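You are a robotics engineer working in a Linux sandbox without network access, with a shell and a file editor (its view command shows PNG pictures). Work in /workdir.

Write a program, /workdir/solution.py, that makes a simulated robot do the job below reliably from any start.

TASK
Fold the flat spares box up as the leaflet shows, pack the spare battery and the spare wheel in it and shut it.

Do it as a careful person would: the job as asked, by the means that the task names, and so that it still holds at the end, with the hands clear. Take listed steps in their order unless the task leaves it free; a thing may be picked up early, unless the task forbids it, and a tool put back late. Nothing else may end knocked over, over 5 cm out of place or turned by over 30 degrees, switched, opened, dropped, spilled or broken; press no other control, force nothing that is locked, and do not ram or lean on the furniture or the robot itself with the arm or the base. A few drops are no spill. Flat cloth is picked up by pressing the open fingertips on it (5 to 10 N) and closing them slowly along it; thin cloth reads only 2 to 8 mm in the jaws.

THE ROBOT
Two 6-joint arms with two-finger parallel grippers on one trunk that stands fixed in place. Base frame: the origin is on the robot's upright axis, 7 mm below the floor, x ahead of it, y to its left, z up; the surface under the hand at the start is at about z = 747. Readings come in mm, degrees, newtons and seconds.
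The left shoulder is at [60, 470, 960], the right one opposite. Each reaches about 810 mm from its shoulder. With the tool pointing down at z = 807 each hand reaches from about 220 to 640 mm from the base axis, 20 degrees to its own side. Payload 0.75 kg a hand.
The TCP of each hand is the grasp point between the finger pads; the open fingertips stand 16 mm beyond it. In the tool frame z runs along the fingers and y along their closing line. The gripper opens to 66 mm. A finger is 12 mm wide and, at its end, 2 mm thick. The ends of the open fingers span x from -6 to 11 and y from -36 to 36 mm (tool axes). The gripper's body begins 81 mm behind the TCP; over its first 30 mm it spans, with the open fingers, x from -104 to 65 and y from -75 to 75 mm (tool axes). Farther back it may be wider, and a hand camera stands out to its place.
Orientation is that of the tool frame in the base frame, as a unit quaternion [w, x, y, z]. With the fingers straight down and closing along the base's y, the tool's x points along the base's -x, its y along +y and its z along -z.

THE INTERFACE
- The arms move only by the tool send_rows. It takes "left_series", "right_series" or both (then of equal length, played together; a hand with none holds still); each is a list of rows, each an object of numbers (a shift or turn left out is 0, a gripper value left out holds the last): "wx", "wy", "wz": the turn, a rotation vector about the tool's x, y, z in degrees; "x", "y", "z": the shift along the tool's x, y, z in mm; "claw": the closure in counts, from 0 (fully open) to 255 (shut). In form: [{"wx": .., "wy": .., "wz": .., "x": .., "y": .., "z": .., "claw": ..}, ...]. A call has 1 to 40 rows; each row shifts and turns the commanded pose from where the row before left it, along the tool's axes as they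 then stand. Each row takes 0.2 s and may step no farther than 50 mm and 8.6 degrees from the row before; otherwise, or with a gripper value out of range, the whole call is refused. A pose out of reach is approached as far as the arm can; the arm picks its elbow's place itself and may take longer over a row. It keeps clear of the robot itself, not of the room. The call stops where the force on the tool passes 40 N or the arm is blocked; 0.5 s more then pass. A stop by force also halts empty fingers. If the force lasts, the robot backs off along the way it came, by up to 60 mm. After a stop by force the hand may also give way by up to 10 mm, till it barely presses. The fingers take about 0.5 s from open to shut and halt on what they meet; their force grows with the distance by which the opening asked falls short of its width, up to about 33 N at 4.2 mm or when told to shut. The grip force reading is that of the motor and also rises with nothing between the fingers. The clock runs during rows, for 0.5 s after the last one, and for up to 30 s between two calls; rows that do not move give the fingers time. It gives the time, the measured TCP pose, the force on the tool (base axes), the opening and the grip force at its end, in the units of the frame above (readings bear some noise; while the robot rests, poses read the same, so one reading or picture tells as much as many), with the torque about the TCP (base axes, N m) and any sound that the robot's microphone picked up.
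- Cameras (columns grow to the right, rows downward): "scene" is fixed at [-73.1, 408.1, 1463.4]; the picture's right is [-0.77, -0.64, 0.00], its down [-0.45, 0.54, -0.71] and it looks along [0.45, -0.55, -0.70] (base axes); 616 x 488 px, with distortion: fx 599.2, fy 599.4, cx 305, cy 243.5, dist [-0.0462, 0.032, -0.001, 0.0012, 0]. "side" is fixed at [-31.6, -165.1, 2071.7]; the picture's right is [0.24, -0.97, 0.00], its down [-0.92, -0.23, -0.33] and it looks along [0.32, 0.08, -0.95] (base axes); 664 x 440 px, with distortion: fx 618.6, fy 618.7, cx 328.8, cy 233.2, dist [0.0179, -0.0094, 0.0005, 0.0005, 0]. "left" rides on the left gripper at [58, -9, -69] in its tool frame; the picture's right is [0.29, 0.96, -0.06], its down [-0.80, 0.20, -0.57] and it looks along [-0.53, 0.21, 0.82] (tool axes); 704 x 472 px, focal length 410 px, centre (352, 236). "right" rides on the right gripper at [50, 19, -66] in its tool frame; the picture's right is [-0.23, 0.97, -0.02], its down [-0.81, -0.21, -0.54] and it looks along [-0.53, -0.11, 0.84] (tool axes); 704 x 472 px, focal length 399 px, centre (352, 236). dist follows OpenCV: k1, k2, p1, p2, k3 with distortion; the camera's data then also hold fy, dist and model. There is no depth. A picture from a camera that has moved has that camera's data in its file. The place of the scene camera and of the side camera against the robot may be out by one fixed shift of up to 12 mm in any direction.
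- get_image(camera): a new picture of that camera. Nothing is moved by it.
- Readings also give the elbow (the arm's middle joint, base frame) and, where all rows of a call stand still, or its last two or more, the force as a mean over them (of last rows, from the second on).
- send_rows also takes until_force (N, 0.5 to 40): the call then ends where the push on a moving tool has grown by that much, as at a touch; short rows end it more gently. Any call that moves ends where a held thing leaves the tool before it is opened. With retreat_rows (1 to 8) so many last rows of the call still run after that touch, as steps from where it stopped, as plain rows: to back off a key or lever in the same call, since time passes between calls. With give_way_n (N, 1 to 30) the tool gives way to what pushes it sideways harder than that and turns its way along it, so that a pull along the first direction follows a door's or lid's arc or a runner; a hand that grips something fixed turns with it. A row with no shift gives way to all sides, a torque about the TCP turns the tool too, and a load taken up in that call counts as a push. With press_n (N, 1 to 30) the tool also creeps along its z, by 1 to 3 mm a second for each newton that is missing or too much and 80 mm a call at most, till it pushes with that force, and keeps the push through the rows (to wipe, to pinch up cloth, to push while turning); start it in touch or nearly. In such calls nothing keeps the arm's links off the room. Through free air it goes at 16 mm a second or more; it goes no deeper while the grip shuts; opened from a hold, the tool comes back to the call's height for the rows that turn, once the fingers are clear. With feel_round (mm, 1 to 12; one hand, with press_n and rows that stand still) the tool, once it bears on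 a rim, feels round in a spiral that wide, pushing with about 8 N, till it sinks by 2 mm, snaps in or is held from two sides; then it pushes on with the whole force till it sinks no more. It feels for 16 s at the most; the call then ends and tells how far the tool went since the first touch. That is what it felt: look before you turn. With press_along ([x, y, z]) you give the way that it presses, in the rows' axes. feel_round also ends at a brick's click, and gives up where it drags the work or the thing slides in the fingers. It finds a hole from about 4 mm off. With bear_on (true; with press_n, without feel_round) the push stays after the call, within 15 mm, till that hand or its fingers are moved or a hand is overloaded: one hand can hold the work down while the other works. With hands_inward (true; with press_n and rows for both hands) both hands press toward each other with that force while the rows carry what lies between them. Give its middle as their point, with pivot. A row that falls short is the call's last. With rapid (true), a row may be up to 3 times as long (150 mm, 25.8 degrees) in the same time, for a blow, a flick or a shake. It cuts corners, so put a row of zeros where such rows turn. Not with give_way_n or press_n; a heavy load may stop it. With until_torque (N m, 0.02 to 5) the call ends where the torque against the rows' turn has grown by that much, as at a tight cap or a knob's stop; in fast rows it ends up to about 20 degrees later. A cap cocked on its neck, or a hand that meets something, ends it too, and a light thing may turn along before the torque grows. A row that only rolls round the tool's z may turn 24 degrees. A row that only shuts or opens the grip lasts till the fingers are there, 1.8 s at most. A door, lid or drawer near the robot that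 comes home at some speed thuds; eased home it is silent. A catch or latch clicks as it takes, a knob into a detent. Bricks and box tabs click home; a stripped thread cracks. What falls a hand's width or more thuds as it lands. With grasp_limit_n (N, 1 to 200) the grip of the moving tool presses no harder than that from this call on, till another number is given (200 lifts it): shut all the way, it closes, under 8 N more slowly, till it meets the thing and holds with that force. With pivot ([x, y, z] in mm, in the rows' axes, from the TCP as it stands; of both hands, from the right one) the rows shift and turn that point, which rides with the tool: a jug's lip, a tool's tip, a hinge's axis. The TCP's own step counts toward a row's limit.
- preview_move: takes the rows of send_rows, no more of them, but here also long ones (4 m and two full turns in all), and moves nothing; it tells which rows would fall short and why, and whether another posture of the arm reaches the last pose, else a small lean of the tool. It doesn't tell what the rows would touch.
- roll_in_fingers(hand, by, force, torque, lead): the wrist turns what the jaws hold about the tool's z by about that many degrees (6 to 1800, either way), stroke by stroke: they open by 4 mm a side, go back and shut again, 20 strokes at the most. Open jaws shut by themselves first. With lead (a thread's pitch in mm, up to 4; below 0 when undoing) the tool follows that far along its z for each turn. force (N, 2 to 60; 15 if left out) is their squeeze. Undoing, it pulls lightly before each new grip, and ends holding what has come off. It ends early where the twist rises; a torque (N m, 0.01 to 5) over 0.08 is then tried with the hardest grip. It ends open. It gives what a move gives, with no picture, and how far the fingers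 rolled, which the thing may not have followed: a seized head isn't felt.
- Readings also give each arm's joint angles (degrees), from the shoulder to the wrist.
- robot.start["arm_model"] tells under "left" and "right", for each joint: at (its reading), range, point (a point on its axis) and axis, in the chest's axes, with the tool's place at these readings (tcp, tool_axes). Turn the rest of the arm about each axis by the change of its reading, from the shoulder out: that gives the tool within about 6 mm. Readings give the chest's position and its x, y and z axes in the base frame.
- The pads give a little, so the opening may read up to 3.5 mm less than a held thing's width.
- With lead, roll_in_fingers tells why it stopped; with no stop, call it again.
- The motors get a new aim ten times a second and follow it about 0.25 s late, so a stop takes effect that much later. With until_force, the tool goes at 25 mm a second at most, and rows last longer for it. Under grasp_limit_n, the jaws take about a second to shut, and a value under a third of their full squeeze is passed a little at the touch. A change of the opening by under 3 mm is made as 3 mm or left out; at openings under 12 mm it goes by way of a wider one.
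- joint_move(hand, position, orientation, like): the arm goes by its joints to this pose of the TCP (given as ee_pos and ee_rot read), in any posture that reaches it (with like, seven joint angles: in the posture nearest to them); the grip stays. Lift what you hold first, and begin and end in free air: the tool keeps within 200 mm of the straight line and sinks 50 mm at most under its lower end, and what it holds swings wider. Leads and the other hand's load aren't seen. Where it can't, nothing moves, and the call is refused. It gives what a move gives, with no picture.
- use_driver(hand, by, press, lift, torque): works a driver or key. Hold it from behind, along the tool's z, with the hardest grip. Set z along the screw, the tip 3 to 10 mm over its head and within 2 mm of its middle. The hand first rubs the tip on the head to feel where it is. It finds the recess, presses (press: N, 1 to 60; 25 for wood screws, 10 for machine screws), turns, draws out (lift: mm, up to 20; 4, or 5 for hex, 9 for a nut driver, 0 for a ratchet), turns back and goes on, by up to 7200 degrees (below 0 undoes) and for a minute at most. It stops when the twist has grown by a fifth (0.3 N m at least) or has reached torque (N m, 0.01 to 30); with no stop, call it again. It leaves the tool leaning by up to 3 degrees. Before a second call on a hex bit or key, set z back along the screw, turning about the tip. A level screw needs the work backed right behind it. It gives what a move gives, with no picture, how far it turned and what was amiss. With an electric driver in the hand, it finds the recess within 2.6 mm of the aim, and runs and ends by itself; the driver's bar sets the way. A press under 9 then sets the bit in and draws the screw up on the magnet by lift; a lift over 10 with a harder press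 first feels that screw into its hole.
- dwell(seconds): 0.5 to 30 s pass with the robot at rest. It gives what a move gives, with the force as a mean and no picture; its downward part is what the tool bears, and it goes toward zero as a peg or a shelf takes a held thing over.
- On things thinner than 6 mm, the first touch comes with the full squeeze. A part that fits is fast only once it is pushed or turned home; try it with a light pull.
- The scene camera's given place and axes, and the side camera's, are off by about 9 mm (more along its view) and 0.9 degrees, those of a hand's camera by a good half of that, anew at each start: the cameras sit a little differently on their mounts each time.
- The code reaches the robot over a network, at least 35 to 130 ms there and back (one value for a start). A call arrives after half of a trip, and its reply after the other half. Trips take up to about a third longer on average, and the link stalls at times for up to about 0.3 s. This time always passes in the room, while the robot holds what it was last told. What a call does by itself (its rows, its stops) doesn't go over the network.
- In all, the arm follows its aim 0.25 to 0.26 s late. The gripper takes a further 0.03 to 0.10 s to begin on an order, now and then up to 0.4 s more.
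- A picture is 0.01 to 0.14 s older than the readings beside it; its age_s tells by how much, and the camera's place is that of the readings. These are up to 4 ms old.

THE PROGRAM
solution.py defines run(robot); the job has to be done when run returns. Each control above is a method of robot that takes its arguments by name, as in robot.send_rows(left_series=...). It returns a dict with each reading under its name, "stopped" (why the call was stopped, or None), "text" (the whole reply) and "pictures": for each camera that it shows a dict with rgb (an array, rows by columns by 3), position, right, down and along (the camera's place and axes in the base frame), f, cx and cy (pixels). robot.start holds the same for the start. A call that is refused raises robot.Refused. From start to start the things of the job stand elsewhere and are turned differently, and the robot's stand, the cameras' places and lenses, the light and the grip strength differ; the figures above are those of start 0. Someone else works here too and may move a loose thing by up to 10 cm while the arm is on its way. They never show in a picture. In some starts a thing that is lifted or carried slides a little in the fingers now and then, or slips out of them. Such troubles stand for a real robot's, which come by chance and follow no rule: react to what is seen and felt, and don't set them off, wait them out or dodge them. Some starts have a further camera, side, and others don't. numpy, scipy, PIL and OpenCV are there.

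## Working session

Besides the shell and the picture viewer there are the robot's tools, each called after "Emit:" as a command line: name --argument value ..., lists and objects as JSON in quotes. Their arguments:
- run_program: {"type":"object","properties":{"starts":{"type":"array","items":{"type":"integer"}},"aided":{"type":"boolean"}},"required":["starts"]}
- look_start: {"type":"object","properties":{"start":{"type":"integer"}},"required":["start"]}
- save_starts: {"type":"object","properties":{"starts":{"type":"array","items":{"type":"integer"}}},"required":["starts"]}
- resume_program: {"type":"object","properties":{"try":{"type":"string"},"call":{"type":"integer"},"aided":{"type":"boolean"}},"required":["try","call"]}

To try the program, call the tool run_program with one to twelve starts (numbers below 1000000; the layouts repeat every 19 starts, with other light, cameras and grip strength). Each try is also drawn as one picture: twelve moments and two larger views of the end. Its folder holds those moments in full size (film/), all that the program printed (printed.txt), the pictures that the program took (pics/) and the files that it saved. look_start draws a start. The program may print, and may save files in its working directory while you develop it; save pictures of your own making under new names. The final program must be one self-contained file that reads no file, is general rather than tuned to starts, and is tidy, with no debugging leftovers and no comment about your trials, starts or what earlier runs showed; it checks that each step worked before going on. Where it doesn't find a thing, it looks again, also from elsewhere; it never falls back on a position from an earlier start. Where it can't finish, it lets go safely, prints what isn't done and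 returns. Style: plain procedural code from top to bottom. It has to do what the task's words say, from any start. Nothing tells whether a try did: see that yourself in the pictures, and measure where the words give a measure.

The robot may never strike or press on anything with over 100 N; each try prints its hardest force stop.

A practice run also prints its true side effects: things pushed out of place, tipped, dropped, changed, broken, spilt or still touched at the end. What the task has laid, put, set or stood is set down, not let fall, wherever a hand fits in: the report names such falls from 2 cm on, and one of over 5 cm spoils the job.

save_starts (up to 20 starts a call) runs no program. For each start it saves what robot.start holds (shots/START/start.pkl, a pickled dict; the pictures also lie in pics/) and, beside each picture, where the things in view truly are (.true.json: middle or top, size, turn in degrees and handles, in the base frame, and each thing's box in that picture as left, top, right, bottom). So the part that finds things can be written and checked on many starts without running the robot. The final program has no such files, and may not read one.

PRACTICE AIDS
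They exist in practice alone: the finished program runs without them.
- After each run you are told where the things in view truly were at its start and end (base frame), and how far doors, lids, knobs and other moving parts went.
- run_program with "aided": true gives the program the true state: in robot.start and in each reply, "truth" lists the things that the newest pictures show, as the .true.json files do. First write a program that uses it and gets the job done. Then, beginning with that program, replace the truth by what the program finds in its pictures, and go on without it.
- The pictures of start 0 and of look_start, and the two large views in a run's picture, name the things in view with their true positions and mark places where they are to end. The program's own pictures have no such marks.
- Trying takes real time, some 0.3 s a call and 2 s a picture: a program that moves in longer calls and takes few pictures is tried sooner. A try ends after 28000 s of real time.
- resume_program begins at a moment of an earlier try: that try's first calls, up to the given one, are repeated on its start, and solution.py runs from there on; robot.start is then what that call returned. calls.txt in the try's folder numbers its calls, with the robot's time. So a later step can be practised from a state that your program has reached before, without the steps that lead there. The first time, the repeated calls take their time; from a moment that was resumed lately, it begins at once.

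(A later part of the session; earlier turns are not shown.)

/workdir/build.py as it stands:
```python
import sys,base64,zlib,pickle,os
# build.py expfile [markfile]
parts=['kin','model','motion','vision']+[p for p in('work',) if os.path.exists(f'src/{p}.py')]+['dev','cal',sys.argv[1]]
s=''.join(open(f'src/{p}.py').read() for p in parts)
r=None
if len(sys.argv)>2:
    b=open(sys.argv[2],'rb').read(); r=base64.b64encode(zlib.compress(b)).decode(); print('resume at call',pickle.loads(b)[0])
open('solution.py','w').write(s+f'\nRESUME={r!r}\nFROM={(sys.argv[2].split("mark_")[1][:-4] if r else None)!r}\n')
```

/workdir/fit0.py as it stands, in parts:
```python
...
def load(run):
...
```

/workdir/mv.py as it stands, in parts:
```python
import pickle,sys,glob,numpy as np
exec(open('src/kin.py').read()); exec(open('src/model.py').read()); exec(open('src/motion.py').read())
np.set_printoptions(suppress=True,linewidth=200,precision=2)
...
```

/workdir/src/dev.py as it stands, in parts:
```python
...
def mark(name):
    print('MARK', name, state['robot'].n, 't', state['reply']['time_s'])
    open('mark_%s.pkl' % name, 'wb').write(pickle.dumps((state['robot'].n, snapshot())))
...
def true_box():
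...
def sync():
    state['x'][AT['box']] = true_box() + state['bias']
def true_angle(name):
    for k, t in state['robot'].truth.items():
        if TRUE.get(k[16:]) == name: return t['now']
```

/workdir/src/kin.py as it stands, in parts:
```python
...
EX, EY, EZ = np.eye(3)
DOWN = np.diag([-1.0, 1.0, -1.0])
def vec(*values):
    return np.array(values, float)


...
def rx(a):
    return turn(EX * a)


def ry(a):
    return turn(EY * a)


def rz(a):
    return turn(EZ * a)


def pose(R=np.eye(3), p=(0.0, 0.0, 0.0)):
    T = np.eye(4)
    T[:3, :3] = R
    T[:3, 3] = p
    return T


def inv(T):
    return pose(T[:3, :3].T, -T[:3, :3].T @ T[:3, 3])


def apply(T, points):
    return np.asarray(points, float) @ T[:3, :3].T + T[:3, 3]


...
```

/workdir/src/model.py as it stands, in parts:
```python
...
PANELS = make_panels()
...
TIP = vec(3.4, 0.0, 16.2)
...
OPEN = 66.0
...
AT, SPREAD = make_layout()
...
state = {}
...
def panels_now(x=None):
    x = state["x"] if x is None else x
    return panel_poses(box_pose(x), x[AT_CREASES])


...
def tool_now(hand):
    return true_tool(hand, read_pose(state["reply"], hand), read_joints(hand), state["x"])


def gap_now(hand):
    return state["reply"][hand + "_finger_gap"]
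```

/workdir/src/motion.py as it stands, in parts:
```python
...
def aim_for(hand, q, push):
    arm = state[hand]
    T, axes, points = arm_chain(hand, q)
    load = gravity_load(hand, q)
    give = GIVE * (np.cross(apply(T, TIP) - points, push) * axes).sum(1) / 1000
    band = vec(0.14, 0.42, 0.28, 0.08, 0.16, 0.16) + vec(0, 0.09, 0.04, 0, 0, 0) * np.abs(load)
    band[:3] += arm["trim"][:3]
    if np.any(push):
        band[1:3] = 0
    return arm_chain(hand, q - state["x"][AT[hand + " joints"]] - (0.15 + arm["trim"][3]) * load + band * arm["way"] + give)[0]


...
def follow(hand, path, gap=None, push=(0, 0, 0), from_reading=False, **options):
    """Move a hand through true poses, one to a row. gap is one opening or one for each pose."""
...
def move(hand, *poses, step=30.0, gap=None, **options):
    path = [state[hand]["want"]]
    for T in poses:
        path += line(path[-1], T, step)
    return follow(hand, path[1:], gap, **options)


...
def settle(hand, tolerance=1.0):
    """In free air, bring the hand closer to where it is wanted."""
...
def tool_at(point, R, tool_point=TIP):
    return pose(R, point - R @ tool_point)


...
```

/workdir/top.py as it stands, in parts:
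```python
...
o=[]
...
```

```bash
cd /workdir && cat $(ls -d runs/* | tail -1)/out.txt | cut -c1-200
```

```text
--- stroke near side rest 0.0 a 13.0
#53 down 0.0 A [11.6  0.5  1.3] B [-54.3   0.4  -1.2] gap 66.0/66.0 0.1 [5.9, 4.3, 18.5] [ 389.6 -187.2    0.    -0.9]
#54 shut 0.2 A [9.9 0.  1.4] B [-48.7  -0.7  -0.7] gap 58.6/55.0 8.2 [-3.5, -3.1, 15.1] [ 388.2 -187.     0.    -0.6]
#55 tilt 8 12.5 A [ 8.2 -0.2  1.9] B [-45.9  -0.7   9.9] gap 54.7/48.7 12.0 [-8.2, -6.4, 19.7] [ 389.6 -187.2    0.    -0.8]
#56 tilt 18 0.1 A [ 4.  -0.4  2.2] B [-38.6  -0.8  16.7] gap 45.0/46.1 0.0 [-6.5, -5.5, 16.7] [ 391.6 -187.4    0.    -0.9]
#57 open 0.1 A [8.8 1.4 2. ] B [-51.1   1.7  22.9] gap 63.4/66.0 0.1 [1.2, 1.2, 18.5] [ 395.8 -186.4    0.    -1.1]
#58 up 0.1 A [13.4  1.6 69.1] B [-52.6   1.5  69.6] gap 66.0/66.0 0.2 [6.5, 8.6, -3.4] [ 396.8 -186.6    0.    -1.1]
--- stroke near side rest 0.1 a 13.008450684318502
#67 down 0.1 A [11.5  0.1  1.6] B [-54.3  -0.1  -1.1] gap 65.8/66.0 0.1 [5.6, 4.9, 15.5] [ 396.2 -186.4    0.    -1.1]
#68 shut 0.5 A [ 8.3 -1.3  1.5] B [-49.2  -1.9  -0.6] gap 57.5/55.0 5.8 [-3.0, 0.7, 16.5] [ 395.2 -186.8    0.    -1.1]
#69 tilt 8 0.4 A [ 4.5 -1.9  1.8] B [-42.3  -2.5   8.6] gap 47.3/48.7 0.2 [-8.0, -2.4, 26.0] [ 396.4 -187.     0.    -0.8]
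#70 open 0.4 A [ 8.9 -0.4  1.9] B [-54.6  -0.2  11.4] gap 64.2/66.0 0.1 [2.7, 3.0, 15.0] [ 400.4 -186.8    0.    -1.4]
#71 up 0.4 A [12.3 -0.1 70. ] B [-53.5  -0.2  70.1] gap 65.8/66.0 0.1 [5.8, 7.1, -3.5] [ 400.6 -186.8    0.    -1.4]
--- stroke near side rest 0.4 a 13.034679775571266
#77 down 0.4 A [12.8  0.1  1.3] B [-53.1   0.   -1.4] gap 65.9/66.0 0.5 [3.3, 3.5, 17.6] [ 400.6 -186.8    0.    -1.4]
#78 shut 0.6 A [10.7 -0.8  1.7] B [-48.8  -1.5  -0.6] gap 59.6/55.0 10.3 [-1.8, 0.1, 16.3] [ 399.  -187.     0.    -1.2]
#79 tilt 8 12.8 A [ 7.6 -1.6  1.8] B [-45.8  -2.2   9.7] gap 54.0/48.7 10.2 [-7.1, -6.2, 18.7] [ 400.6 -187.4    0.    -0.9]
#80 tilt 18 0.0 A [ 3.6 -1.8  2.1] B [-39.1  -2.3  16.6] gap 45.1/46.1 0.1 [-6.5, -3.6, 15.5] [ 402.6 -187.6    0.    -0.9]
#81 open 0.1 A [ 8.5 -0.   2.1] B [-51.4   0.5  22.8] gap 63.4/66.0 0.1 [1.7, 1.7, 17.5] [ 407.4 -186.6    0.    -1.5]
#82 up 0.1 A [12.7  0.9 67.7] B [-53.3   1.2  67.8] gap 66.0/66.0 0.1 [7.2, 7.6, -3.8] [ 407.6 -186.6    0.    -1.5]
--- stroke far side rest 0.1 a 13.008450684318502
#91 down 0.1 A [12.6 -0.4  1.6] B [-52.4  -0.4  -0.5] gap 65.0/66.0 0.1 [15.2, 7.1, 18.9] [ 408.  -186.4    0.    -1.7]
#92 shut 0.2 A [13.  -0.4  1.6] B [-47.7  -0.3  -0.8] gap 60.8/55.0 12.9 [14.0, 6.1, 18.0] [ 407.6 -186.4    0.    -1.5]
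#93 tilt 8 13.9 A [13.  -0.4  1.8] B [-46.3  -0.2  10.6] gap 59.9/48.7 18.8 [13.6, 7.7, 19.7] [ 407.2 -186.4    0.    -1.7]
#94 tilt 18 2.4 A [11.3  0.1  1.9] B [-31.4   0.4  15.8] gap 44.9/46.1 0.0 [6.0, 5.2, 22.9] [ 405.6 -186.4    0.    -1.5]
#95 open 2.4 A [16.1  1.6  2.2] B [-45.3   1.7  22.9] gap 64.8/66.0 0.0 [-6.2, -3.9, 12.8] [ 401.4 -187.8    0.    -1.4]
#96 up 2.4 A [13.8 -0.6 68. ] B [-52.2  -0.8  68.3] gap 66.0/66.0 0.0 [-12.9, -6.8, 1.4] [ 401.4 -187.8    0.    -1.4]
--- stroke far side rest 2.4 a 13.243107293154956
#104 down 2.4 A [13.9 -0.3  1.6] B [-51.4   0.2  -1. ] gap 65.3/66.0 0.0 [13.0, 6.7, 18.3] [ 401.4 -187.8    0.    -1.4]
#105 shut 2.6 A [14.  -0.1  1.8] B [-47.2   0.5  -0.6] gap 61.2/55.0 12.6 [12.2, 6.6, 19.4] [ 400.6 -187.8    0.    -1.4]
#106 tilt 8 14.7 A [11.4  0.8  1.5] B [-41.9   1.4   9.3] gap 53.8/48.6 10.5 [9.8, 4.0, 17.4] [ 396.6 -188.4    0.    -1.5]
#107 tilt 18 24.0 A [10.1  1.5  2. ] B [-36.3   2.   17.6] gap 49.0/45.9 5.9 [15.3, 8.5, 17.1] [ 393.4 -189.2    0.    -1.4]
#108 tilt 29 32.8 A [10.5  2.2  2.4] B [-31.2   2.7  25.3] gap 47.6/44.6 6.1 [11.1, 6.3, 17.7] [ 391.6 -189.4    0.    -1.5]
#109 tilt 39 13.6 A [11.3  3.7  2.4] B [-19.7   3.6  27.4] gap 39.8/42.9 0.0 [7.4, 2.9, 13.1] [ 387.8 -189.8    0.    -1.8]
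#110 open 13.6 A [14.8  4.1  2.4] B [-33.8   3.6  42.6] gap 63.1/66.0 0.0 [1.2, -0.3, 11.3] [ 384.4 -190.2    0.    -1.7]
#111 up 13.6 A [15.   1.2 70.4] B [-51.    1.   70.5] gap 66.0/66.0 0.0 [-12.2, -6.6, 0.1] [ 381.4 -190.6    0.    -1.5]
--- stroke far side rest 13.6 a 15.474554115122212
#120 down 13.6 A [16.5  1.1  1.4] B [-48.4   1.    4.1] gap 65.0/66.0 0.1 [8.1, 3.5, 22.7] [ 381.4 -190.6    0.    -1.5]
#121 shut 13.9 A [16.7  1.   1.7] B [-46.7   1.2   4.5] gap 63.4/55.4 17.4 [13.6, 6.8, 19.0] [ 381.2 -190.4    0.    -1.7]
#122 tilt 11 24.1 A [13.   2.7  1.7] B [-37.1   2.8  12.2] gap 51.1/46.7 7.6 [8.6, 4.3, 20.3] [ 373.2 -191.8    0.    -1.8]
#123 tilt 21 34.5 A [13.2  2.6  2. ] B [-33.7   2.8  20.2] gap 50.3/45.0 9.0 [11.6, 6.7, 19.7] [ 372.8 -191.8    0.    -1.8]
#124 tilt 30 43.1 A [12.1  2.7  2.4] B [-29.    2.8  26.8] gap 47.8/43.0 7.4 [10.6, 5.0, 18.0] [ 371.6 -191.8    0.    -2. ]
#125 tilt 40 49.7 A [12.9  3.3  3.2] B [-20.8   3.7  31.8] gap 44.2/40.6 12.1 [9.6, 1.8, 15.5] [ 366.8 -192.4    0.    -2. ]
#126 tilt 50 59.4 A [12.7  2.9  5.7] B [-14.2   3.3  37.6] gap 41.8/37.9 8.7 [10.4, 2.1, 18.5] [ 366.4 -192.8    0.    -2. ]
#127 open 27.6 A [15.4  3.2  3.2] B [-24.7   3.   51.5] gap 62.8/66.0 0.1 [-0.6, 0.1, 13.6] [ 365.8 -192.8    0.    -1.8]
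#128 up 27.6 A [17.5  0.7 67.4] B [-48.5   0.5  67.4] gap 66.0/66.0 0.1 [-11.3, -6.2, 1.0] [ 364.8 -193.     0.    -1.8]
MARK sides 128 t 237.3
```

```bash
cd /workdir && python3 - <<'E'
s=open('src/motion.py').read()
s=s.replace('''    if np.any(push):
        band[1:3] = 0
''','''    band[1:3] *= np.where(give * arm["way"] < 0, state.get("ease", 0.5), 1.0)[1:3]
''')
open('src/motion.py','w').write(s)
E
cat > src/exp11.py <<'E'
def crease_frame(name, along=0.0):
    parent, point, out, _ = PANELS[name]
    v = np.cross(EZ, -out)
    return panels_now()[parent] @ pose(np.c_[-out, v, EZ], point + v * along)
def pinch_pose(C, a, z, tilt, gap, lean, flip):
    R = ry(tilt) @ rx(lean) @ rz(90 * flip) @ DOWN
    return C @ tool_at(vec(a, 0, z), R, TIP - EY * flip * gap / 2 + EX * 5 * np.clip(-R[2, 0] * 20, -1, 1))
def sin(a): return np.sin(np.radians(a))
def cos(a): return np.cos(np.radians(a))
def stroke(h, name, along, W, flip, top=50, N=18, drag=0.6, n=14):
    state['robot'].get_image(camera='scene'); sync()
    C = crease_frame(name, along); rest = true_angle(name) or 0
    a = min(OPEN - 5 - W * cos(rest) + 0.1 * W * sin(rest), 0.75 * W)
    t0 = -2.2 if rest < 5 else 2
    def shift(t): return drag * min(t - t0, 32)
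    def P(t, g, z=1.5): return pinch_pose(C, a + shift(t), z, t, g, 0, flip)
    def show(l):
        c = state['x'][AT['box']].copy(); sync(); T = inv(crease_frame(name, along)) @ tool_now(h); g = gap_now(h)
        print('#%d' % state['robot'].n, l, true_angle(name), 'A', apply(T, TIP - EY * flip * g / 2)[::2], 'B', apply(T, TIP + EY * flip * g / 2)[::2], 'gap %.1f/%.1f' % (g, state[h]['gap']), state['reply'][h + '_grasp_force'], (np.array(state['reply'][h + '_force']) @ C[:3, :3]).round(), 'moved', (inv(C) @ crease_frame(name, along))[:2, 3])
    def sweep(ts, gs, squeeze=0, N=N, inward=0):
        ts, gs = np.broadcast_arrays(ts, gs)
        path = [P(t, g) for t, g in zip(ts, gs)]
        return follow(h, path + path[-1:], np.r_[state[h]['gap'], gs - squeeze], -EZ * N + C[:3, 0] * inward)
    def steps(g0, g1): return np.linspace(g0, g1, max(int(abs(g1 - g0) / 3.1), 1) + 1)[1:]
    h0 = W * sin(rest - max(t0, 0))
    def span(t): return a * cos(t) + np.sqrt(W ** 2 - np.minimum(h0 + a * sin(t), 0.9 * W) ** 2) - 0.1 * h0
    print('--- stroke', name, 'rest', rest, 'a %.1f' % a)
    move(h, P(t0, 66, 60)); move(h, P(t0, 66, 8), step=15); settle(h, .6); state['robot'].get_image(camera='scene')
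    move(h, P(t0, 66), step=3); sweep([t0], 66); show('down')
    sweep(t0, steps(66, span(t0) - 1), n / 2.1, inward=8); show('shut')
    for ts in np.linspace(t0, top, 26)[1:].reshape(5, 5):
        sweep(ts, span(ts) - 1 - ts / 20, n / 2.1, inward=8); show('tilt %d' % ts[-1])
        if state['reply'][h + '_grasp_force'] < 2: top = ts[-1]; rest = 0; break
    if rest > 20:
        for gs in np.array_split(steps(gap_now(h), 14), 3):
            if len(gs): sweep(top, gs, 8); show('close')
            if gap_now(h) > gs[-1] + 6: break
    sweep(top, steps(gap_now(h), 66), N=12); show('open')
    move(h, P(top, 66, 30), P(0, 66, 70), step=10); show('up')
def main():
    state['robot'].get_image(camera='scene'); state['bias'] = state['x'][AT['box']] - true_box()
    for k in range(3):
        for name, along, W, flip in (('near side', -20, 48, 1), ('far side', 20, 48, -1)):
            stroke('right', name, along, W, flip)
    mark('sides')
E
python3 build.py exp11 runs/006_start10/mark_cal.pkl
```

```text
resume at call 45
```

Emit:
resume_program --try "006_start10" --call 45 --aided true

```text
start 10: the program ran to its end; ended at 184 s after 76 calls; force stops 0; side effects: none; picture: runs/026_start10/film.png
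truly, at the start (base frame, mm): flat spares box middle [390.0, -187.0, 735.0], turned 179.0 degrees; spare battery middle [449.0, 105.0, 743.0], turned -31.0 degrees; flat spares box inside top [390.0, -189.0, 737.0], turned 179.0 degrees; spare wheel middle [343.0, 54.0, 743.0], turned -85.0 degrees; flat spares box right side middle [274.0, -185.0, 735.0], turned to 0.0 degrees (shut 90.0, open 0.0); flat spares box right front ear middle [276.0, -63.0, 735.0], turned to -0.0 degrees (shut 90.0, open 0.0); flat spares box front wall middle [392.0, -66.0, 735.0], turned to -0.0 degrees (shut 90.0, open 0.0); flat spares box wall top middle [392.0, -39.0, 735.0], turned to -0.0 degrees (shut 90.0, open 0.0); flat spares box right back ear middle [272.0, -305.0, 735.0], turned to 0.0 degrees (shut 90.0, open 0.0); flat spares box back wall middle [388.0, -308.0, 735.0], turned to -0.0 degrees (shut 90.0, open 0.0); flat spares box inner wall middle [392.0, -12.0, 735.0], turned to 0.0 degrees (shut 90.0, open 0.0); flat spares box left side middle [505.0, -189.0, 735.0], turned to 0.0 degrees (shut 90.0, open 0.0); flat spares box left front ear middle [507.0, -66.0, 735.0], turned to -0.0 degrees (shut 90.0, open 0.0); flat spares box left back ear middle [503.0, -309.0, 735.0], turned to 0.0 degrees (shut 90.0, open 0.0); flat spares box right lid wing middle [280.0, -425.0, 735.0], turned to 0.0 degrees (shut 90.0, open 0.0); flat spares box lid middle [386.0, -423.0, 735.0], turned to 0.0 degrees (shut 90.0, open 0.0)
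truly, at the end (base frame, mm): flat spares box middle [368.0, -192.0, 736.0], turned 179.0 degrees; spare battery middle [449.0, 105.0, 743.0], turned -31.0 degrees; flat spares box inside top [368.0, -194.0, 737.0], turned 179.0 degrees; spare wheel middle [343.0, 54.0, 743.0], turned -85.0 degrees; flat spares box left side middle [484.0, -195.0, 736.0], turned to 0.0 degrees (shut 90.0, open 0.0); flat spares box left back ear middle [481.0, -315.0, 736.0], turned to 0.1 degrees (shut 90.0, open 0.0); flat spares box left front ear middle [486.0, -72.0, 736.0], turned to 0.1 degrees (shut 90.0, open 0.0); flat spares box back wall middle [365.0, -313.0, 736.0], turned to 0.0 degrees (shut 90.0, open 0.0); flat spares box front wall middle [371.0, -71.0, 736.0], turned to 0.1 degrees (shut 90.0, open 0.0); flat spares box wall top middle [372.0, -44.0, 736.0], turned to -0.0 degrees (shut 90.0, open 0.0); spares box leaflet middle [688.0, -343.0, 867.0], turned -88.0 degrees; flat spares box left lid wing middle [468.0, -434.0, 736.0], turned to 0.0 degrees (shut 90.0, open 0.0); flat spares box inner wall middle [372.0, -17.0, 736.0], turned to -0.0 degrees (shut 90.0, open 0.0); flat spares box right side middle [252.0, -189.0, 736.0], turned to 0.0 degrees (shut 90.0, open 0.0); flat spares box lid middle [362.0, -428.0, 735.0], turned to -0.0 degrees (shut 90.0, open 0.0); flat spares box right back ear middle [250.0, -309.0, 736.0], turned to 0.1 degrees (shut 90.0, open 0.0)
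truly, parts that move: flat spares box right side turns from 90 (shut) to 0 (open) degrees: 0 at the start, 0 to 0.5 on the way, 0 at the end; flat spares box right front ear turns from 90 (shut) to 0 (open) degrees: -0 at the start, -0 to 0.1 on the way, 0.1 at the end; flat spares box front wall turns from 90 (shut) to 0 (open) degrees: -0 at the start, -0 to 0.1 on the way, 0.1 at the end; flat spares box wall top turns from 90 (shut) to 0 (open) degrees: -0 at the start, -0 to -0 on the way, -0 at the end; flat spares box right back ear turns from 90 (shut) to 0 (open) degrees: 0 at the start, 0 to 0.1 on the way, 0.1 at the end; flat spares box back wall turns from 90 (shut) to 0 (open) degrees: -0 at the start, -0 to -0 on the way, 0 at the end; flat spares box inner wall turns from 90 (shut) to 0 (open) degrees: 0 at the start, 0 to 0 on the way, -0 at the end; flat spares box left side turns from 90 (shut) to 0 (open) degrees: 0 at the start, 0 to 0 on the way, 0 at the end
```

```bash
cd /workdir && cat $(ls -d runs/* | tail -1)/out.txt | cut -c1-200
```

```text
--- stroke near side rest 0 a 13.0
#54 down 0.0 A [13.   1.6] B [-52.7  -1. ] gap 65.8/66.0 0.0 [ 2.  2. 18.] moved [-0.   0.6]
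#55 shut 0.2 A [12.   1.5] B [-47.   -0.9] gap 59.0/53.3 12.6 [-11.  -6.  20.] moved [ 0. -0.]
#56 tilt 8 0.0 A [8.7 1.7] B [-42.    8.6] gap 51.1/52.8 0.1 [-11.  -5.  20.] moved [8.5 0.7]
#57 open 0.0 A [8.8 1.8] B [-55.6  10.9] gap 65.0/66.0 0.1 [ 6.  5. 10.] moved [9.5 0.9]
#58 up 0.0 A [ 4.4 66.9] B [-61.2  67.2] gap 65.6/66.0 0.1 [ 6.  8. -3.] moved [9.5 0.7]
--- stroke far side rest 0 a 13.0
#65 down 0.0 A [10.6  1.7] B [-54.4  -0.2] gap 65.0/66.0 0.0 [-13.  -7.  23.] moved [0. 0.]
#66 shut 0.0 A [6.1 1.9] B [-48.1  -0.8] gap 54.2/53.3 3.0 [-18.  -7.  14.] moved [10.2  1.7]
#67 tilt 8 -0.0 A [6.4 1.8] B [-44.6   8.3] gap 51.4/52.8 0.1 [-13.  -5.  16.] moved [14.9  2.5]
#68 open 0.0 A [6.5 1.8] B [-58.4  10.8] gap 65.5/66.0 0.1 [10.  7. 20.] moved [15.6  2.3]
#69 up 0.0 A [ 0.7 68.9] B [-65.1  69.1] gap 65.8/66.0 0.0 [12.  8.  0.] moved [15.6  2.3]
--- stroke near side rest 0 a 13.0
#75 down 0.0 A [12.6  1.3] B [-53.   -1.5] gap 65.6/66.0 0.0 [ 4.  5. 27.] moved [0. 0.]
#76 shut 0.1 A [12.4  1.3] B [-46.9  -1.1] gap 59.3/53.3 12.0 [-11.  -3.  22.] moved [ 0.1 -0.4]
#77 tilt 8 0.4 A [9.4 2. ] B [-41.5   8.9] gap 51.4/52.8 0.1 [-11.  -5.  19.] moved [6.2 0.1]
#78 open 0.4 A [9.8 1.6] B [-54.1  11.2] gap 64.6/66.0 0.1 [4. 5. 9.] moved [7.3 0.4]
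#79 up 0.4 A [ 6.  69.7] B [-59.5  69.9] gap 65.5/66.0 0.0 [ 5.  7. -4.] moved [7.3 0.4]
--- stroke far side rest 0 a 13.0
#89 down 0.0 A [13.4  1.6] B [-51.2  -0.8] gap 64.6/66.0 0.0 [-6. -2. 21.] moved [0. 0.]
#90 shut -0.0 A [7.4 1.7] B [-48.1  -0.9] gap 55.6/53.3 3.4 [-16.  -6.  12.] moved [8.1 0.9]
#91 tilt 8 -0.0 A [7.5 1.9] B [-44.1   8.2] gap 52.0/52.8 0.1 [-13.  -5.  15.] moved [16.3  1.9]
#92 open 0.0 A [6.7 1.8] B [-58.2  10.2] gap 65.4/66.0 0.0 [ 8.  7. 17.] moved [17.1  1.9]
#93 up 0.0 A [-2.  70.9] B [-67.5  71.1] gap 65.5/66.0 0.0 [12.  7.  0.] moved [17.1  1.9]
--- stroke near side rest 0.4 a 13.0
#103 down 0.4 A [12.4  1.3] B [-52.1  -1.2] gap 64.6/66.0 0.0 [-3. -2. 23.] moved [0.5 1.3]
#104 shut 0.5 A [11.2  1.5] B [-47.1  -0.8] gap 58.4/53.3 9.8 [-11.  -5.  18.] moved [3.  0.9]
#105 tilt 8 0.0 A [8.9 1.8] B [-42.5   8.5] gap 51.8/52.7 0.0 [-11.  -5.  18.] moved [10.5  2.1]
#106 open 0.0 A [9.1 1.8] B [-55.6  10.9] gap 65.3/66.0 0.0 [3. 3. 8.] moved [10.8  2.1]
#107 up 0.0 A [ 5.8 70. ] B [-60.2  69.8] gap 66.0/66.0 0.0 [ 6.  8. -3.] moved [10.8  2.1]
--- stroke far side rest 0 a 13.0
#117 down 0.0 A [11.3  1.5] B [-54.5  -0.6] gap 65.8/66.0 0.1 [-9. -5. 23.] moved [0. 0.]
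#118 shut 0.0 A [8.1 1.7] B [-48.   -0.9] gap 56.2/53.3 5.2 [-16.  -6.  15.] moved [7.7 0.6]
#119 tilt 8 -0.0 A [7.3 1.8] B [-44.    8.4] gap 51.8/52.8 0.0 [-14.  -6.  15.] moved [16.2  2. ]
#120 open 0.0 A [7.6 1.8] B [-57.6  10.8] gap 65.8/66.0 0.2 [10.  6. 18.] moved [16.3  1.8]
#121 up 0.0 A [-1.7 69.3] B [-67.5  69.7] gap 65.8/66.0 0.0 [10.  7.  0.] moved [16.3  1.8]
MARK sides 121 t 183.7
```

```bash
cd /workdir && python3 - <<'E'
s=open('src/exp11.py').read()
s=s[:s.index('def stroke')]+'''
def main():
    h, name, along, flip = 'right', 'far side', 20, -1
    for t, N in ((10, 10), (10, 20), (20, 15)):
        state['robot'].get_image(camera='scene'); sync()
        C = crease_frame(name, along); a = 18
        def P(t, g, z=1.5, d=0): return pinch_pose(C, a + d, z, t, g, 0, flip)
        def show(l):
            sync(); T = inv(crease_frame(name, along)) @ tool_now(h); g = gap_now(h)
            print('#%d' % state['robot'].n, l, true_angle(name), 'A', apply(T, TIP - EY * flip * g / 2)[::2], 'gap %.1f/%.1f' % (g, state[h]['gap']), state['reply'][h + '_grasp_force'], (np.array(state['reply'][h + '_force']) @ C[:3, :3]).round(), 'moved', (inv(C) @ crease_frame(name, along))[:2, 3])
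        move(h, P(3, 66, 60)); move(h, P(3, 66, 8), step=15); settle(h, .6)
        move(h, P(3, 66), step=3); move(h, P(t, 66), step=3, push=-EZ * N); show('down t %d N %d' % (t, N))
        follow(h, [P(t, 63)] * 2, 58, -EZ * N); show('shut')
        for d in (3, 6, 9, 6, 3, 0, -3, -6, 0):
            move(h, P(t, 63, d=d), step=1, push=-EZ * N); show('drag %d' % d)
        for g in (55, 52, 49, 46):
            follow(h, [P(t, gap_now(h))] * 2, g - 0.1 * (58 - g) / 3, -EZ * N); show('shut')
        follow(h, [P(t, 66)] * 3, 66, -EZ * 8); move(h, P(0, 66, 70), step=10)
'''
open('src/exp12.py','w').write(s)
E
python3 build.py exp12 runs/025_start10/mark_sides.pkl
```

```text
resume at call 128
```

Emit:
resume_program --try "025_start10" --call 128 --aided true

```text
start 10: the program ran to its end; ended at 326 s after 71 calls; force stops 1, the hardest at 40 N; side effects: none; picture: runs/027_start10/film.png
truly, at the start (base frame, mm): flat spares box middle [390.0, -187.0, 735.0], turned 179.0 degrees; spare battery middle [449.0, 105.0, 743.0], turned -31.0 degrees; flat spares box inside top [390.0, -189.0, 737.0], turned 179.0 degrees; spare wheel middle [343.0, 54.0, 743.0], turned -85.0 degrees; flat spares box right side middle [274.0, -185.0, 735.0], turned to 0.0 degrees (shut 90.0, open 0.0); flat spares box right front ear middle [276.0, -63.0, 735.0], turned to -0.0 degrees (shut 90.0, open 0.0); flat spares box front wall middle [392.0, -66.0, 735.0], turned to -0.0 degrees (shut 90.0, open 0.0); flat spares box wall top middle [392.0, -39.0, 735.0], turned to -0.0 degrees (shut 90.0, open 0.0); flat spares box right back ear middle [272.0, -305.0, 735.0], turned to 0.0 degrees (shut 90.0, open 0.0); flat spares box back wall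 middle [388.0, -308.0, 735.0], turned to -0.0 degrees (shut 90.0, open 0.0); flat spares box inner wall middle [392.0, -12.0, 735.0], turned to 0.0 degrees (shut 90.0, open 0.0); flat spares box left side middle [505.0, -189.0, 735.0], turned to 0.0 degrees (shut 90.0, open 0.0); flat spares box left front ear middle [507.0, -66.0, 735.0], turned to -0.0 degrees (shut 90.0, open 0.0); flat spares box left back ear middle [503.0, -309.0, 735.0], turned to 0.0 degrees (shut 90.0, open 0.0); flat spares box right lid wing middle [280.0, -425.0, 735.0], turned to 0.0 degrees (shut 90.0, open 0.0); flat spares box lid middle [386.0, -423.0, 735.0], turned to 0.0 degrees (shut 90.0, open 0.0)
truly, at the end (base frame, mm): flat spares box middle [306.0, -198.0, 736.0], turned -179.0 degrees; spare battery middle [449.0, 105.0, 743.0], turned -31.0 degrees; flat spares box inside top [306.0, -200.0, 737.0], turned -179.0 degrees; spare wheel middle [343.0, 54.0, 743.0], turned -85.0 degrees; flat spares box left side middle [420.0, -197.0, 745.0], turned to 22.9 degrees (shut 90.0, open 0.0); flat spares box left back ear middle [421.0, -317.0, 745.0], turned to 0.1 degrees (shut 90.0, open 0.0); flat spares box left front ear middle [418.0, -74.0, 745.0], turned to -0.0 degrees (shut 90.0, open 0.0); flat spares box back wall middle [308.0, -319.0, 736.0], turned to 0.0 degrees (shut 90.0, open 0.0); flat spares box front wall middle [305.0, -78.0, 736.0], turned to 0.1 degrees (shut 90.0, open 0.0); flat spares box wall top middle [304.0, -50.0, 736.0], turned to -0.0 degrees (shut 90.0, open 0.0); flat spares box left lid wing middle [415.0, -436.0, 736.0], turned to 0.0 degrees (shut 90.0, open 0.0); flat spares box inner wall middle [304.0, -23.0, 736.0], turned to 0.0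 degrees (shut 90.0, open 0.0); flat spares box right side middle [191.0, -200.0, 736.0], turned to 0.1 degrees (shut 90.0, open 0.0); flat spares box lid middle [310.0, -435.0, 735.0], turned to -0.0 degrees (shut 90.0, open 0.0); spares box leaflet middle [688.0, -343.0, 867.0], turned -88.0 degrees; flat spares box right back ear middle [192.0, -320.0, 736.0], turned to 0.0 degrees (shut 90.0, open 0.0)
truly, parts that move: flat spares box right side turns from 90 (shut) to 0 (open) degrees: 0 at the start, 0 to 12.8 on the way, 0.1 at the end; flat spares box right front ear turns from 90 (shut) to 0 (open) degrees: -0 at the start, -0 to 0.2 on the way, 0.1 at the end; flat spares box front wall turns from 90 (shut) to 0 (open) degrees: -0 at the start, -0 to 0.3 on the way, 0.1 at the end; flat spares box wall top turns from 90 (shut) to 0 (open) degrees: -0 at the start, -0 to -0 on the way, -0 at the end; flat spares box right back ear turns from 90 (shut) to 0 (open) degrees: 0 at the start, 0 to 0.1 on the way, 0 at the end; flat spares box back wall turns from 90 (shut) to 0 (open) degrees: -0 at the start, -0 to 0.1 on the way, 0 at the end; flat spares box inner wall turns from 90 (shut) to 0 (open) degrees: 0 at the start, 0 to 0 on the way, 0 at the end; flat spares box left side turns from 90 (shut) to 0 (open) degrees: 0 at the start, 0 to 59.4 on the way, 22.9 at the end
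```

```bash
cd /workdir && cat $(ls -d runs/* | tail -1)/out.txt | cut -c1-200
```

```text
#135 down t 10 N 10 27.6 A [16.8  2. ] gap 65.3/66.0 0.1 [-9. -6.  7.] moved [0. 0.]
#136 shut 27.6 A [14.6  2.1] gap 60.0/58.0 3.8 [-7. -4.  3.] moved [0.6 0.2]
#137 drag 3 27.3 A [13.4  1.9] gap 59.2/58.0 0.8 [-13.  -8.   5.] moved [3.4 1.6]
#138 drag 6 27.2 A [13.2  1.9] gap 58.9/58.0 0.9 [-12.  -7.   6.] moved [5.7 2. ]
#139 drag 9 27.1 A [13.   1.9] gap 58.7/58.0 0.2 [-12.  -7.   5.] moved [9.4 3.2]
#140 drag 6 27.2 A [12.9  1.8] gap 58.7/58.0 1.1 [ 7.  6. 16.] moved [9.4 3.2]
#141 drag 3 27.0 A [12.9  1.8] gap 58.8/58.0 1.5 [12.  9. 18.] moved [9.4 2.8]
#142 drag 0 27.0 A [12.8  1.9] gap 59.2/58.0 1.2 [14. 10. 19.] moved [9.4 2.8]
#143 drag -3 27.0 A [12.6  1.7] gap 59.4/58.0 2.5 [16. 10. 22.] moved [7.5 2.1]
#144 drag -6 27.0 A [12.4  1.7] gap 59.5/58.0 2.2 [15.  7. 20.] moved [4.6 1.2]
#145 drag 0 27.0 A [12.3  1.9] gap 58.4/58.0 0.6 [-7. -5.  9.] moved [3.3 1.2]
#146 shut 27.6 A [9.7 1.9] gap 55.4/54.9 1.8 [-11.  -7.   5.] moved [4.6 1. ]
#147 shut 27.1 A [6.4 1.9] gap 52.2/51.8 2.2 [-12.  -7.   5.] moved [7.  1.2]
#148 shut 26.4 A [3.1 1.9] gap 49.0/48.7 1.7 [-11.  -6.   5.] moved [10.   1.3]
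#149 shut 26.1 A [0.7 1.8] gap 46.8/45.6 2.0 [-12.  -7.   5.] moved [13.3  2.2]
#160 down t 10 N 20 29.9 A [20.6  1.9] gap 64.9/66.0 0.1 [-9. -7. 14.] moved [-0.1  0. ]
#161 shut 30.7 A [16.2  1.9] gap 60.1/58.0 4.6 [-11.  -8.  12.] moved [2.2 0.4]
#162 drag 3 31.0 A [16.1  1.8] gap 59.8/58.0 3.9 [-13.  -7.  12.] moved [3.2 0.9]
#163 drag 6 31.1 A [15.4  1.7] gap 59.2/58.0 2.7 [-14.  -6.  12.] moved [6.  1.8]
#164 drag 9 31.3 A [15.4  2. ] gap 59.2/58.0 1.6 [-14.  -6.  12.] moved [6.8 1.8]
#165 drag 6 31.1 A [15.4  1.9] gap 59.2/58.0 2.9 [ 5.  6. 22.] moved [7.1 1.8]
#166 drag 3 30.6 A [15.3  1.9] gap 59.2/58.0 2.5 [ 9.  7. 27.] moved [7.1 1.8]
#167 drag 0 30.2 A [15.3  1.6] gap 59.2/58.0 2.8 [12. 10. 27.] moved [7.1 1.8]
#168 drag -3 29.9 A [15.1  1.6] gap 59.2/58.0 3.0 [15.  8. 28.] moved [7.  1.8]
   #169 stopped in row 3 (right hand): the force on the tool passed its limit at 40 N (the readings are from after the stop); the commanded pose is now the measured one
STOPPED stopped in row 3 (right hand): the force on the tool passed its limit at 40 N (the readings are from after the stop); the commanded pose is now the measured one
#169 drag -6 28.8 A [15.4  1.9] gap 59.5/58.0 3.4 [1. 2. 4.] moved [6.8 1.8]
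#170 drag 0 29.3 A [14.9  2. ] gap 59.4/58.0 2.8 [ 3.  2. 23.] moved [5.8 1.2]
#171 shut 29.8 A [12.5  2.1] gap 56.8/54.9 3.4 [-5. -3.  9.] moved [6.6 0.7]
#172 shut 28.7 A [7.3 2.1] gap 51.8/51.8 0.5 [-8. -6.  8.] moved [9.7 0.8]
#173 shut 29.0 A [7.3 2.2] gap 51.8/48.7 5.8 [-11.  -5.   7.] moved [9.7 0.8]
#174 shut 28.5 A [1.8 2. ] gap 46.2/45.6 0.9 [-8. -4.  4.] moved [13.9  1. ]
#183 down t 20 N 15 28.3 A [16.3  2.2] gap 64.4/66.0 0.1 [-10.  -9.   9.] moved [2.6 1.7]
#184 shut 28.2 A [13.9  2.5] gap 59.6/58.0 2.7 [-6. -5.  7.] moved [3.6 2.1]
#185 drag 3 28.0 A [13.7  2.1] gap 59.4/58.0 2.5 [-11.  -7.   8.] moved [5.  2.3]
#186 drag 6 27.9 A [13.4  2. ] gap 59.2/58.0 1.4 [-11.  -6.   8.] moved [6.6 2.9]
#187 drag 9 27.7 A [13.   2.1] gap 58.9/58.0 1.2 [-11.  -6.   9.] moved [11.3  2.9]
#188 drag 6 27.3 A [13.  2.] gap 59.0/58.0 1.3 [ 5.  6. 19.] moved [11.3  2.9]
#189 drag 3 27.2 A [12.8  2.1] gap 59.2/58.0 1.6 [12.  9. 24.] moved [11.3  2.9]
#190 drag 0 27.2 A [12.5  1.8] gap 59.2/58.0 1.4 [17. 10. 27.] moved [11.1  2.9]
#191 drag -3 27.2 A [12.5  1.8] gap 59.2/58.0 2.2 [17.  9. 27.] moved [8.5 1.8]
#192 drag -6 27.2 A [12.6  1.9] gap 59.2/58.0 1.3 [16.  8. 26.] moved [4.3 0.8]
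#193 drag 0 27.0 A [12.9  2.1] gap 58.7/58.0 0.2 [-9. -7. 10.] moved [3.3 0.8]
#194 shut 26.6 A [9.7 2.3] gap 55.9/54.9 2.1 [-11.  -7.   8.] moved [6.1 1. ]
#195 shut 25.8 A [6.6 2.1] gap 52.9/51.8 2.0 [-10.  -9.   8.] moved [8.8 1. ]
#196 shut 24.7 A [3. 2.] gap 49.9/48.7 2.3 [-11.  -6.   9.] moved [11.9  0.9]
#197 shut 22.9 A [-0.5  2.2] gap 46.4/45.6 1.2 [-6. -1.  7.] moved [16.1  1.8]
```

```bash
cd /workdir && cat top.py; python3 - <<'E'
import json,glob
for s in range(19):
    L=None;B=None;o={}
    for f in glob.glob(f'shots/{s}/pics/*.true.json'):
        for x in json.load(open(f))['things']:
            if 'leaflet' in x['name']: L=x
            elif x['name']=='flat spares box': B=x
            elif not x['name'].startswith('flat'): o[x['name']]=x['centre'][:2]
    print(s,B['centre'],round((B['yaw'])%360-180),L and (L['centre'],L['size'],L['yaw'],L.get('tilt')),o)
E
```

```text
import pickle,numpy as np,cv2
exec(''.join(open(f'src/{p}.py').read() for p in ['kin','model','motion','vision']))
o=[]
for s in range(20):
    S=pickle.load(open(f'shots/{s}/start.pkl','rb'))
    g=np.stack(np.meshgrid(np.arange(900,50,-3.),np.arange(600,-750,-3.),[742.],indexing='ij'),-1)[:,:,0]
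    ims=[sample(v['rgb'],project(v,given_camera(v),g)) for v in(S['pictures']['side'],S['pictures']['scene'])]
    im=np.where((ims[0].max(2)<105)[...,None]&(ims[1].max(2)>ims[0].max(2))[...,None],ims[1],ims[0]).copy()
    for x in range(200,900,100): cv2.line(im,(0,(900-x)//3),(450,(900-x)//3),(0,0,255) if x!=500 else(255,0,0),1)
    cv2.line(im,(200,0),(200,300),(255,0,0),1);cv2.putText(im,str(s),(5,270),0,.8,(0,255,0),2)
    o.append(im)
cv2.imwrite('pics/a.png',np.vstack([np.hstack(o[i:i+4]) for i in range(0,20,4)])[...,::-1])
0 [379.0, -110.0, 748.0] -9 None {'spare battery': [469.0, 117.0], 'spare wheel': [322.0, 185.0]}
1 [404.0, -110.0, 735.0] 26 None {'spare battery': [478.0, 206.0], 'spare wheel': [369.0, 152.0]}
2 [464.0, -113.0, 743.0] 13 None {'spare battery': [395.0, 226.0], 'spare wheel': [477.0, 269.0]}
3 [343.0, -90.0, 742.0] 15 None {'spare battery': [507.0, 170.0], 'spare wheel': [349.0, 190.0]}
4 [385.0, -94.0, 744.0] -19 None {'spare battery': [505.0, 164.0], 'spare wheel': [340.0, 167.0]}
5 [428.0, -71.0, 748.0] 15 None {'spare battery': [452.0, 240.0], 'spare wheel': [320.0, 269.0]}
6 [385.0, -94.0, 735.0] 13 None {'spare battery': [496.0, 184.0], 'spare wheel': [403.0, 148.0]}
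7 [368.0, 7.0, 743.0] 16 None {'spare battery': [462.0, 269.0], 'spare wheel': [299.0, 307.0]}
8 [292.0, -41.0, 751.0] 7 ([628.0, -43.0, 883.0], [420.0, 193.0, 265.0], -86.0, 0) {'spare battery': [422.0, 256.0], 'spare wheel': [283.0, 226.0]}
9 [346.0, -121.0, 735.0] 2 ([658.0, -120.0, 867.0], [420.0, 193.0, 265.0], -76.0, 0) {'spare battery': [390.0, 200.0], 'spare wheel': [240.0, 191.0]}
10 [390.0, -187.0, 735.0] -1 None {'spare battery': [449.0, 105.0], 'spare wheel': [343.0, 54.0]}
11 [382.0, -166.0, 739.0] -19 None {'spare battery': [463.0, 76.0], 'spare wheel': [324.0, 148.0]}
12 [381.0, -208.0, 744.0] -2 ([619.0, -242.0, 876.0], [420.0, 193.0, 265.0], -94.0, 0) {'spare battery': [409.0, 128.0], 'spare wheel': [311.0, 101.0]}
13 [353.0, -229.0, 739.0] -49 ([643.0, -308.0, 870.0], [420.0, 193.0, 265.0], -101.0, 0) {'spare battery': [456.0, 53.0], 'spare wheel': [294.0, 68.0]}
14 [322.0, -132.0, 738.0] -1 None {'spare battery': [424.0, 113.0], 'spare wheel': [336.0, 127.0]}
15 [326.0, -178.0, 741.0] -5 ([645.0, -188.0, 872.0], [420.0, 193.0, 265.0], -110.0, 0) {'spare battery': [430.0, 103.0], 'spare wheel': [293.0, 127.0]}
16 [284.0, -156.0, 745.0] -1 ([655.0, -278.0, 876.0], [420.0, 193.0, 265.0], -95.0, 0) {'spare battery': [373.0, 132.0], 'spare wheel': [281.0, 101.0]}
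17 [326.0, -220.0, 746.0] -6 ([591.0, -304.0, 877.0], [420.0, 193.0, 265.0], -91.0, 0) {'spare battery': [397.0, 127.0], 'spare wheel': [291.0, 127.0]}
18 [296.0, -127.0, 736.0] 15 ([629.0, -129.0, 867.0], [420.0, 193.0, 265.0], -87.0, 0) {'spare battery': [380.0, 94.0], 'spare wheel': [256.0, 103.0]}
```

```bash
cd /workdir && python3 top.py
```

```text
(no output)
```

View /workdir/pics/a.png

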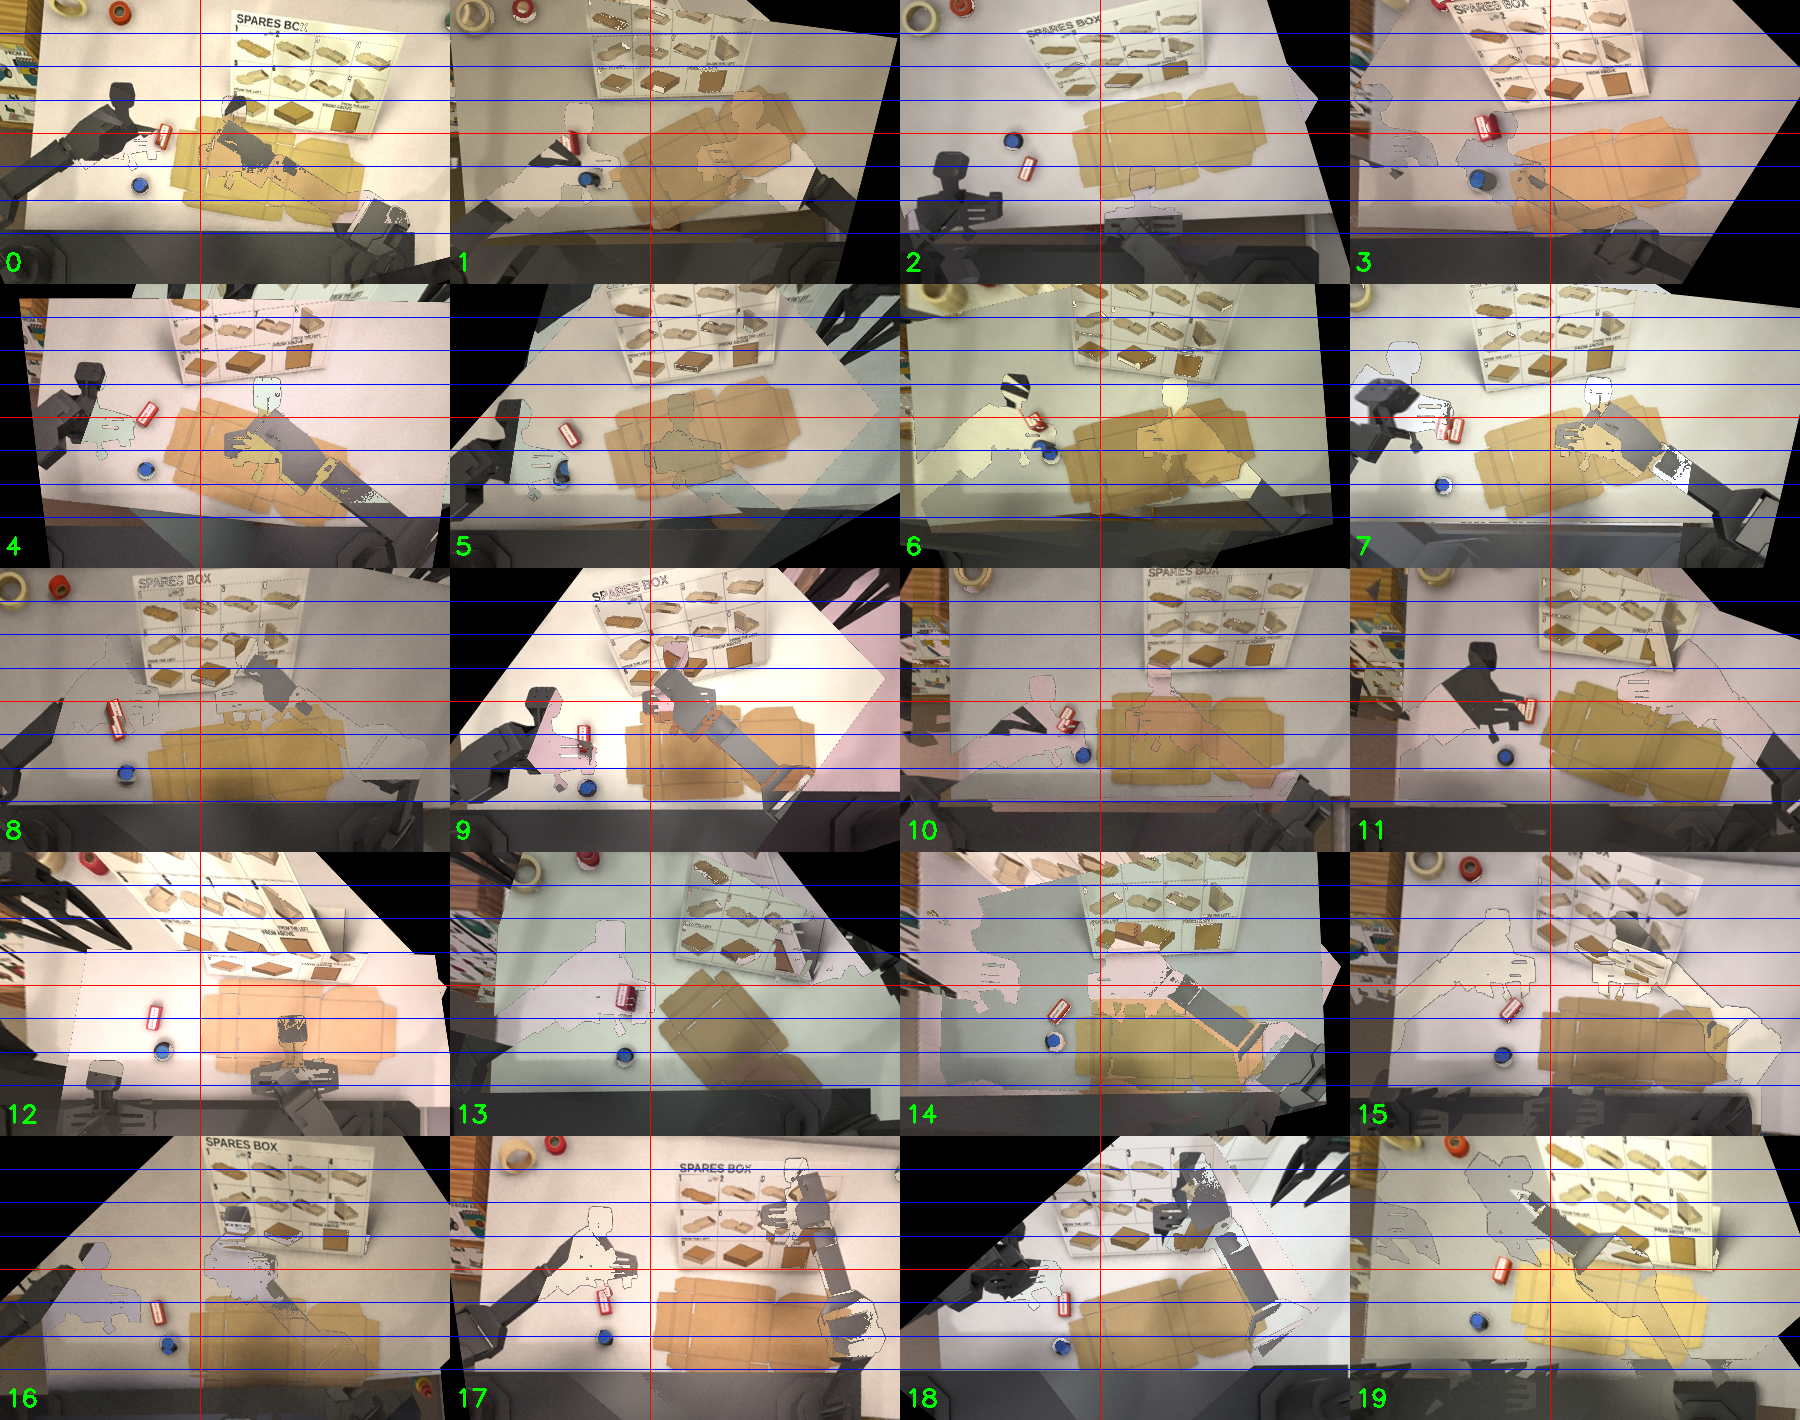

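```bash
cd /workdir && python3 - <<'E'
s=open('src/exp11.py').read()
s=s[:s.index('def stroke')]+'''
def stroke(h, name, along, W, flip, top=50, N=18, n=15):
    state['robot'].get_image(camera='scene'); sync()
    C = crease_frame(name, along); rest = true_angle(name) or 0
    a = min(OPEN - 5 - W * cos(rest) + 0.1 * W * sin(rest), 0.75 * W)
    t0 = -2.2 if rest < 5 else 2
    def P(t, g, z=1.5): return pinch_pose(C, a, z, t, g, 0, flip)
    def show(l):
        sync(); T = inv(crease_frame(name, along)) @ tool_now(h); g = gap_now(h)
        print('#%d' % state['robot'].n, '%.0fs' % state['reply']['time_s'], l, true_angle(name), 'A', apply(T, TIP - EY * flip * g / 2)[::2], 'B', apply(T, TIP + EY * flip * g / 2)[::2], 'gap %.1f/%.1f' % (g, state[h]['gap']), state['reply'][h + '_grasp_force'], (np.array(state['reply'][h + '_force']) @ C[:3, :3]).round(), 'moved', (inv(C) @ crease_frame(name, along))[:2, 3])
    def sweep(ts, gs, squeeze=0, N=N):
        ts, gs = np.broadcast_arrays(ts, gs)
        path = [P(t, g) for t, g in zip(ts, gs)]
        return follow(h, path + path[-1:], np.r_[state[h]['gap'], gs - squeeze], press_n=N, press_along=(-path[0][2, :3]).tolist())
    def steps(g0, g1): return np.linspace(g0, g1, max(int(abs(g1 - g0) / 3.1), 1) + 1)[1:]
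    h0 = W * sin(rest - max(t0, 0))
    def span(t): return a * cos(t) + np.sqrt(W ** 2 - np.minimum(h0 + a * sin(t), 0.9 * W) ** 2) - 0.1 * h0
    print('--- stroke', name, 'rest', rest, 'a %.1f' % a)
    move(h, P(t0, 66, 60)); move(h, P(t0, 66, 8), step=15); settle(h, .6); state['robot'].get_image(camera='scene')
    move(h, P(t0, 66), step=3); show('touch'); sweep([t0] * 4, 66); show('down')
    sweep(t0, steps(66, span(t0) - 1), 4); show('shut')
    for ts in np.linspace(t0, top, 31)[1:].reshape(6, 5):
        sweep(ts, span(ts) - 1 - ts / 20, n / 2.1 if ts[0] > 1 else 4); show('tilt %d' % ts[-1])
        if state['reply'][h + '_grasp_force'] < 2: top = ts[-1]; rest = 0; break
    if rest > 20:
        for gs in np.array_split(steps(gap_now(h), 14), 3):
            if len(gs): sweep(top, gs, 8, N=10); show('close')
            if gap_now(h) > gs[-1] + 6: break
    sweep(top, steps(gap_now(h), 66), N=8); show('open')
    move(h, P(top, 66, 50), P(0, 66, 90), step=10); show('up')
    state[h]['doubt'][:3, :3] += np.eye(3) * 400; settle(h)
def main():
    state['robot'].get_image(camera='scene'); state['bias'] = state['x'][AT['box']] - true_box()
    for k in range(2):
        for name, along, W, flip in (('near side', -20, 48, 1), ('far side', 20, 48, -1)):
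            stroke('right', name, along, W, flip)
    mark('sides')
'''
open('src/exp13.py','w').write(s)
E
python3 build.py exp13 runs/006_start10/mark_cal.pkl
```

```text
resume at call 45
```

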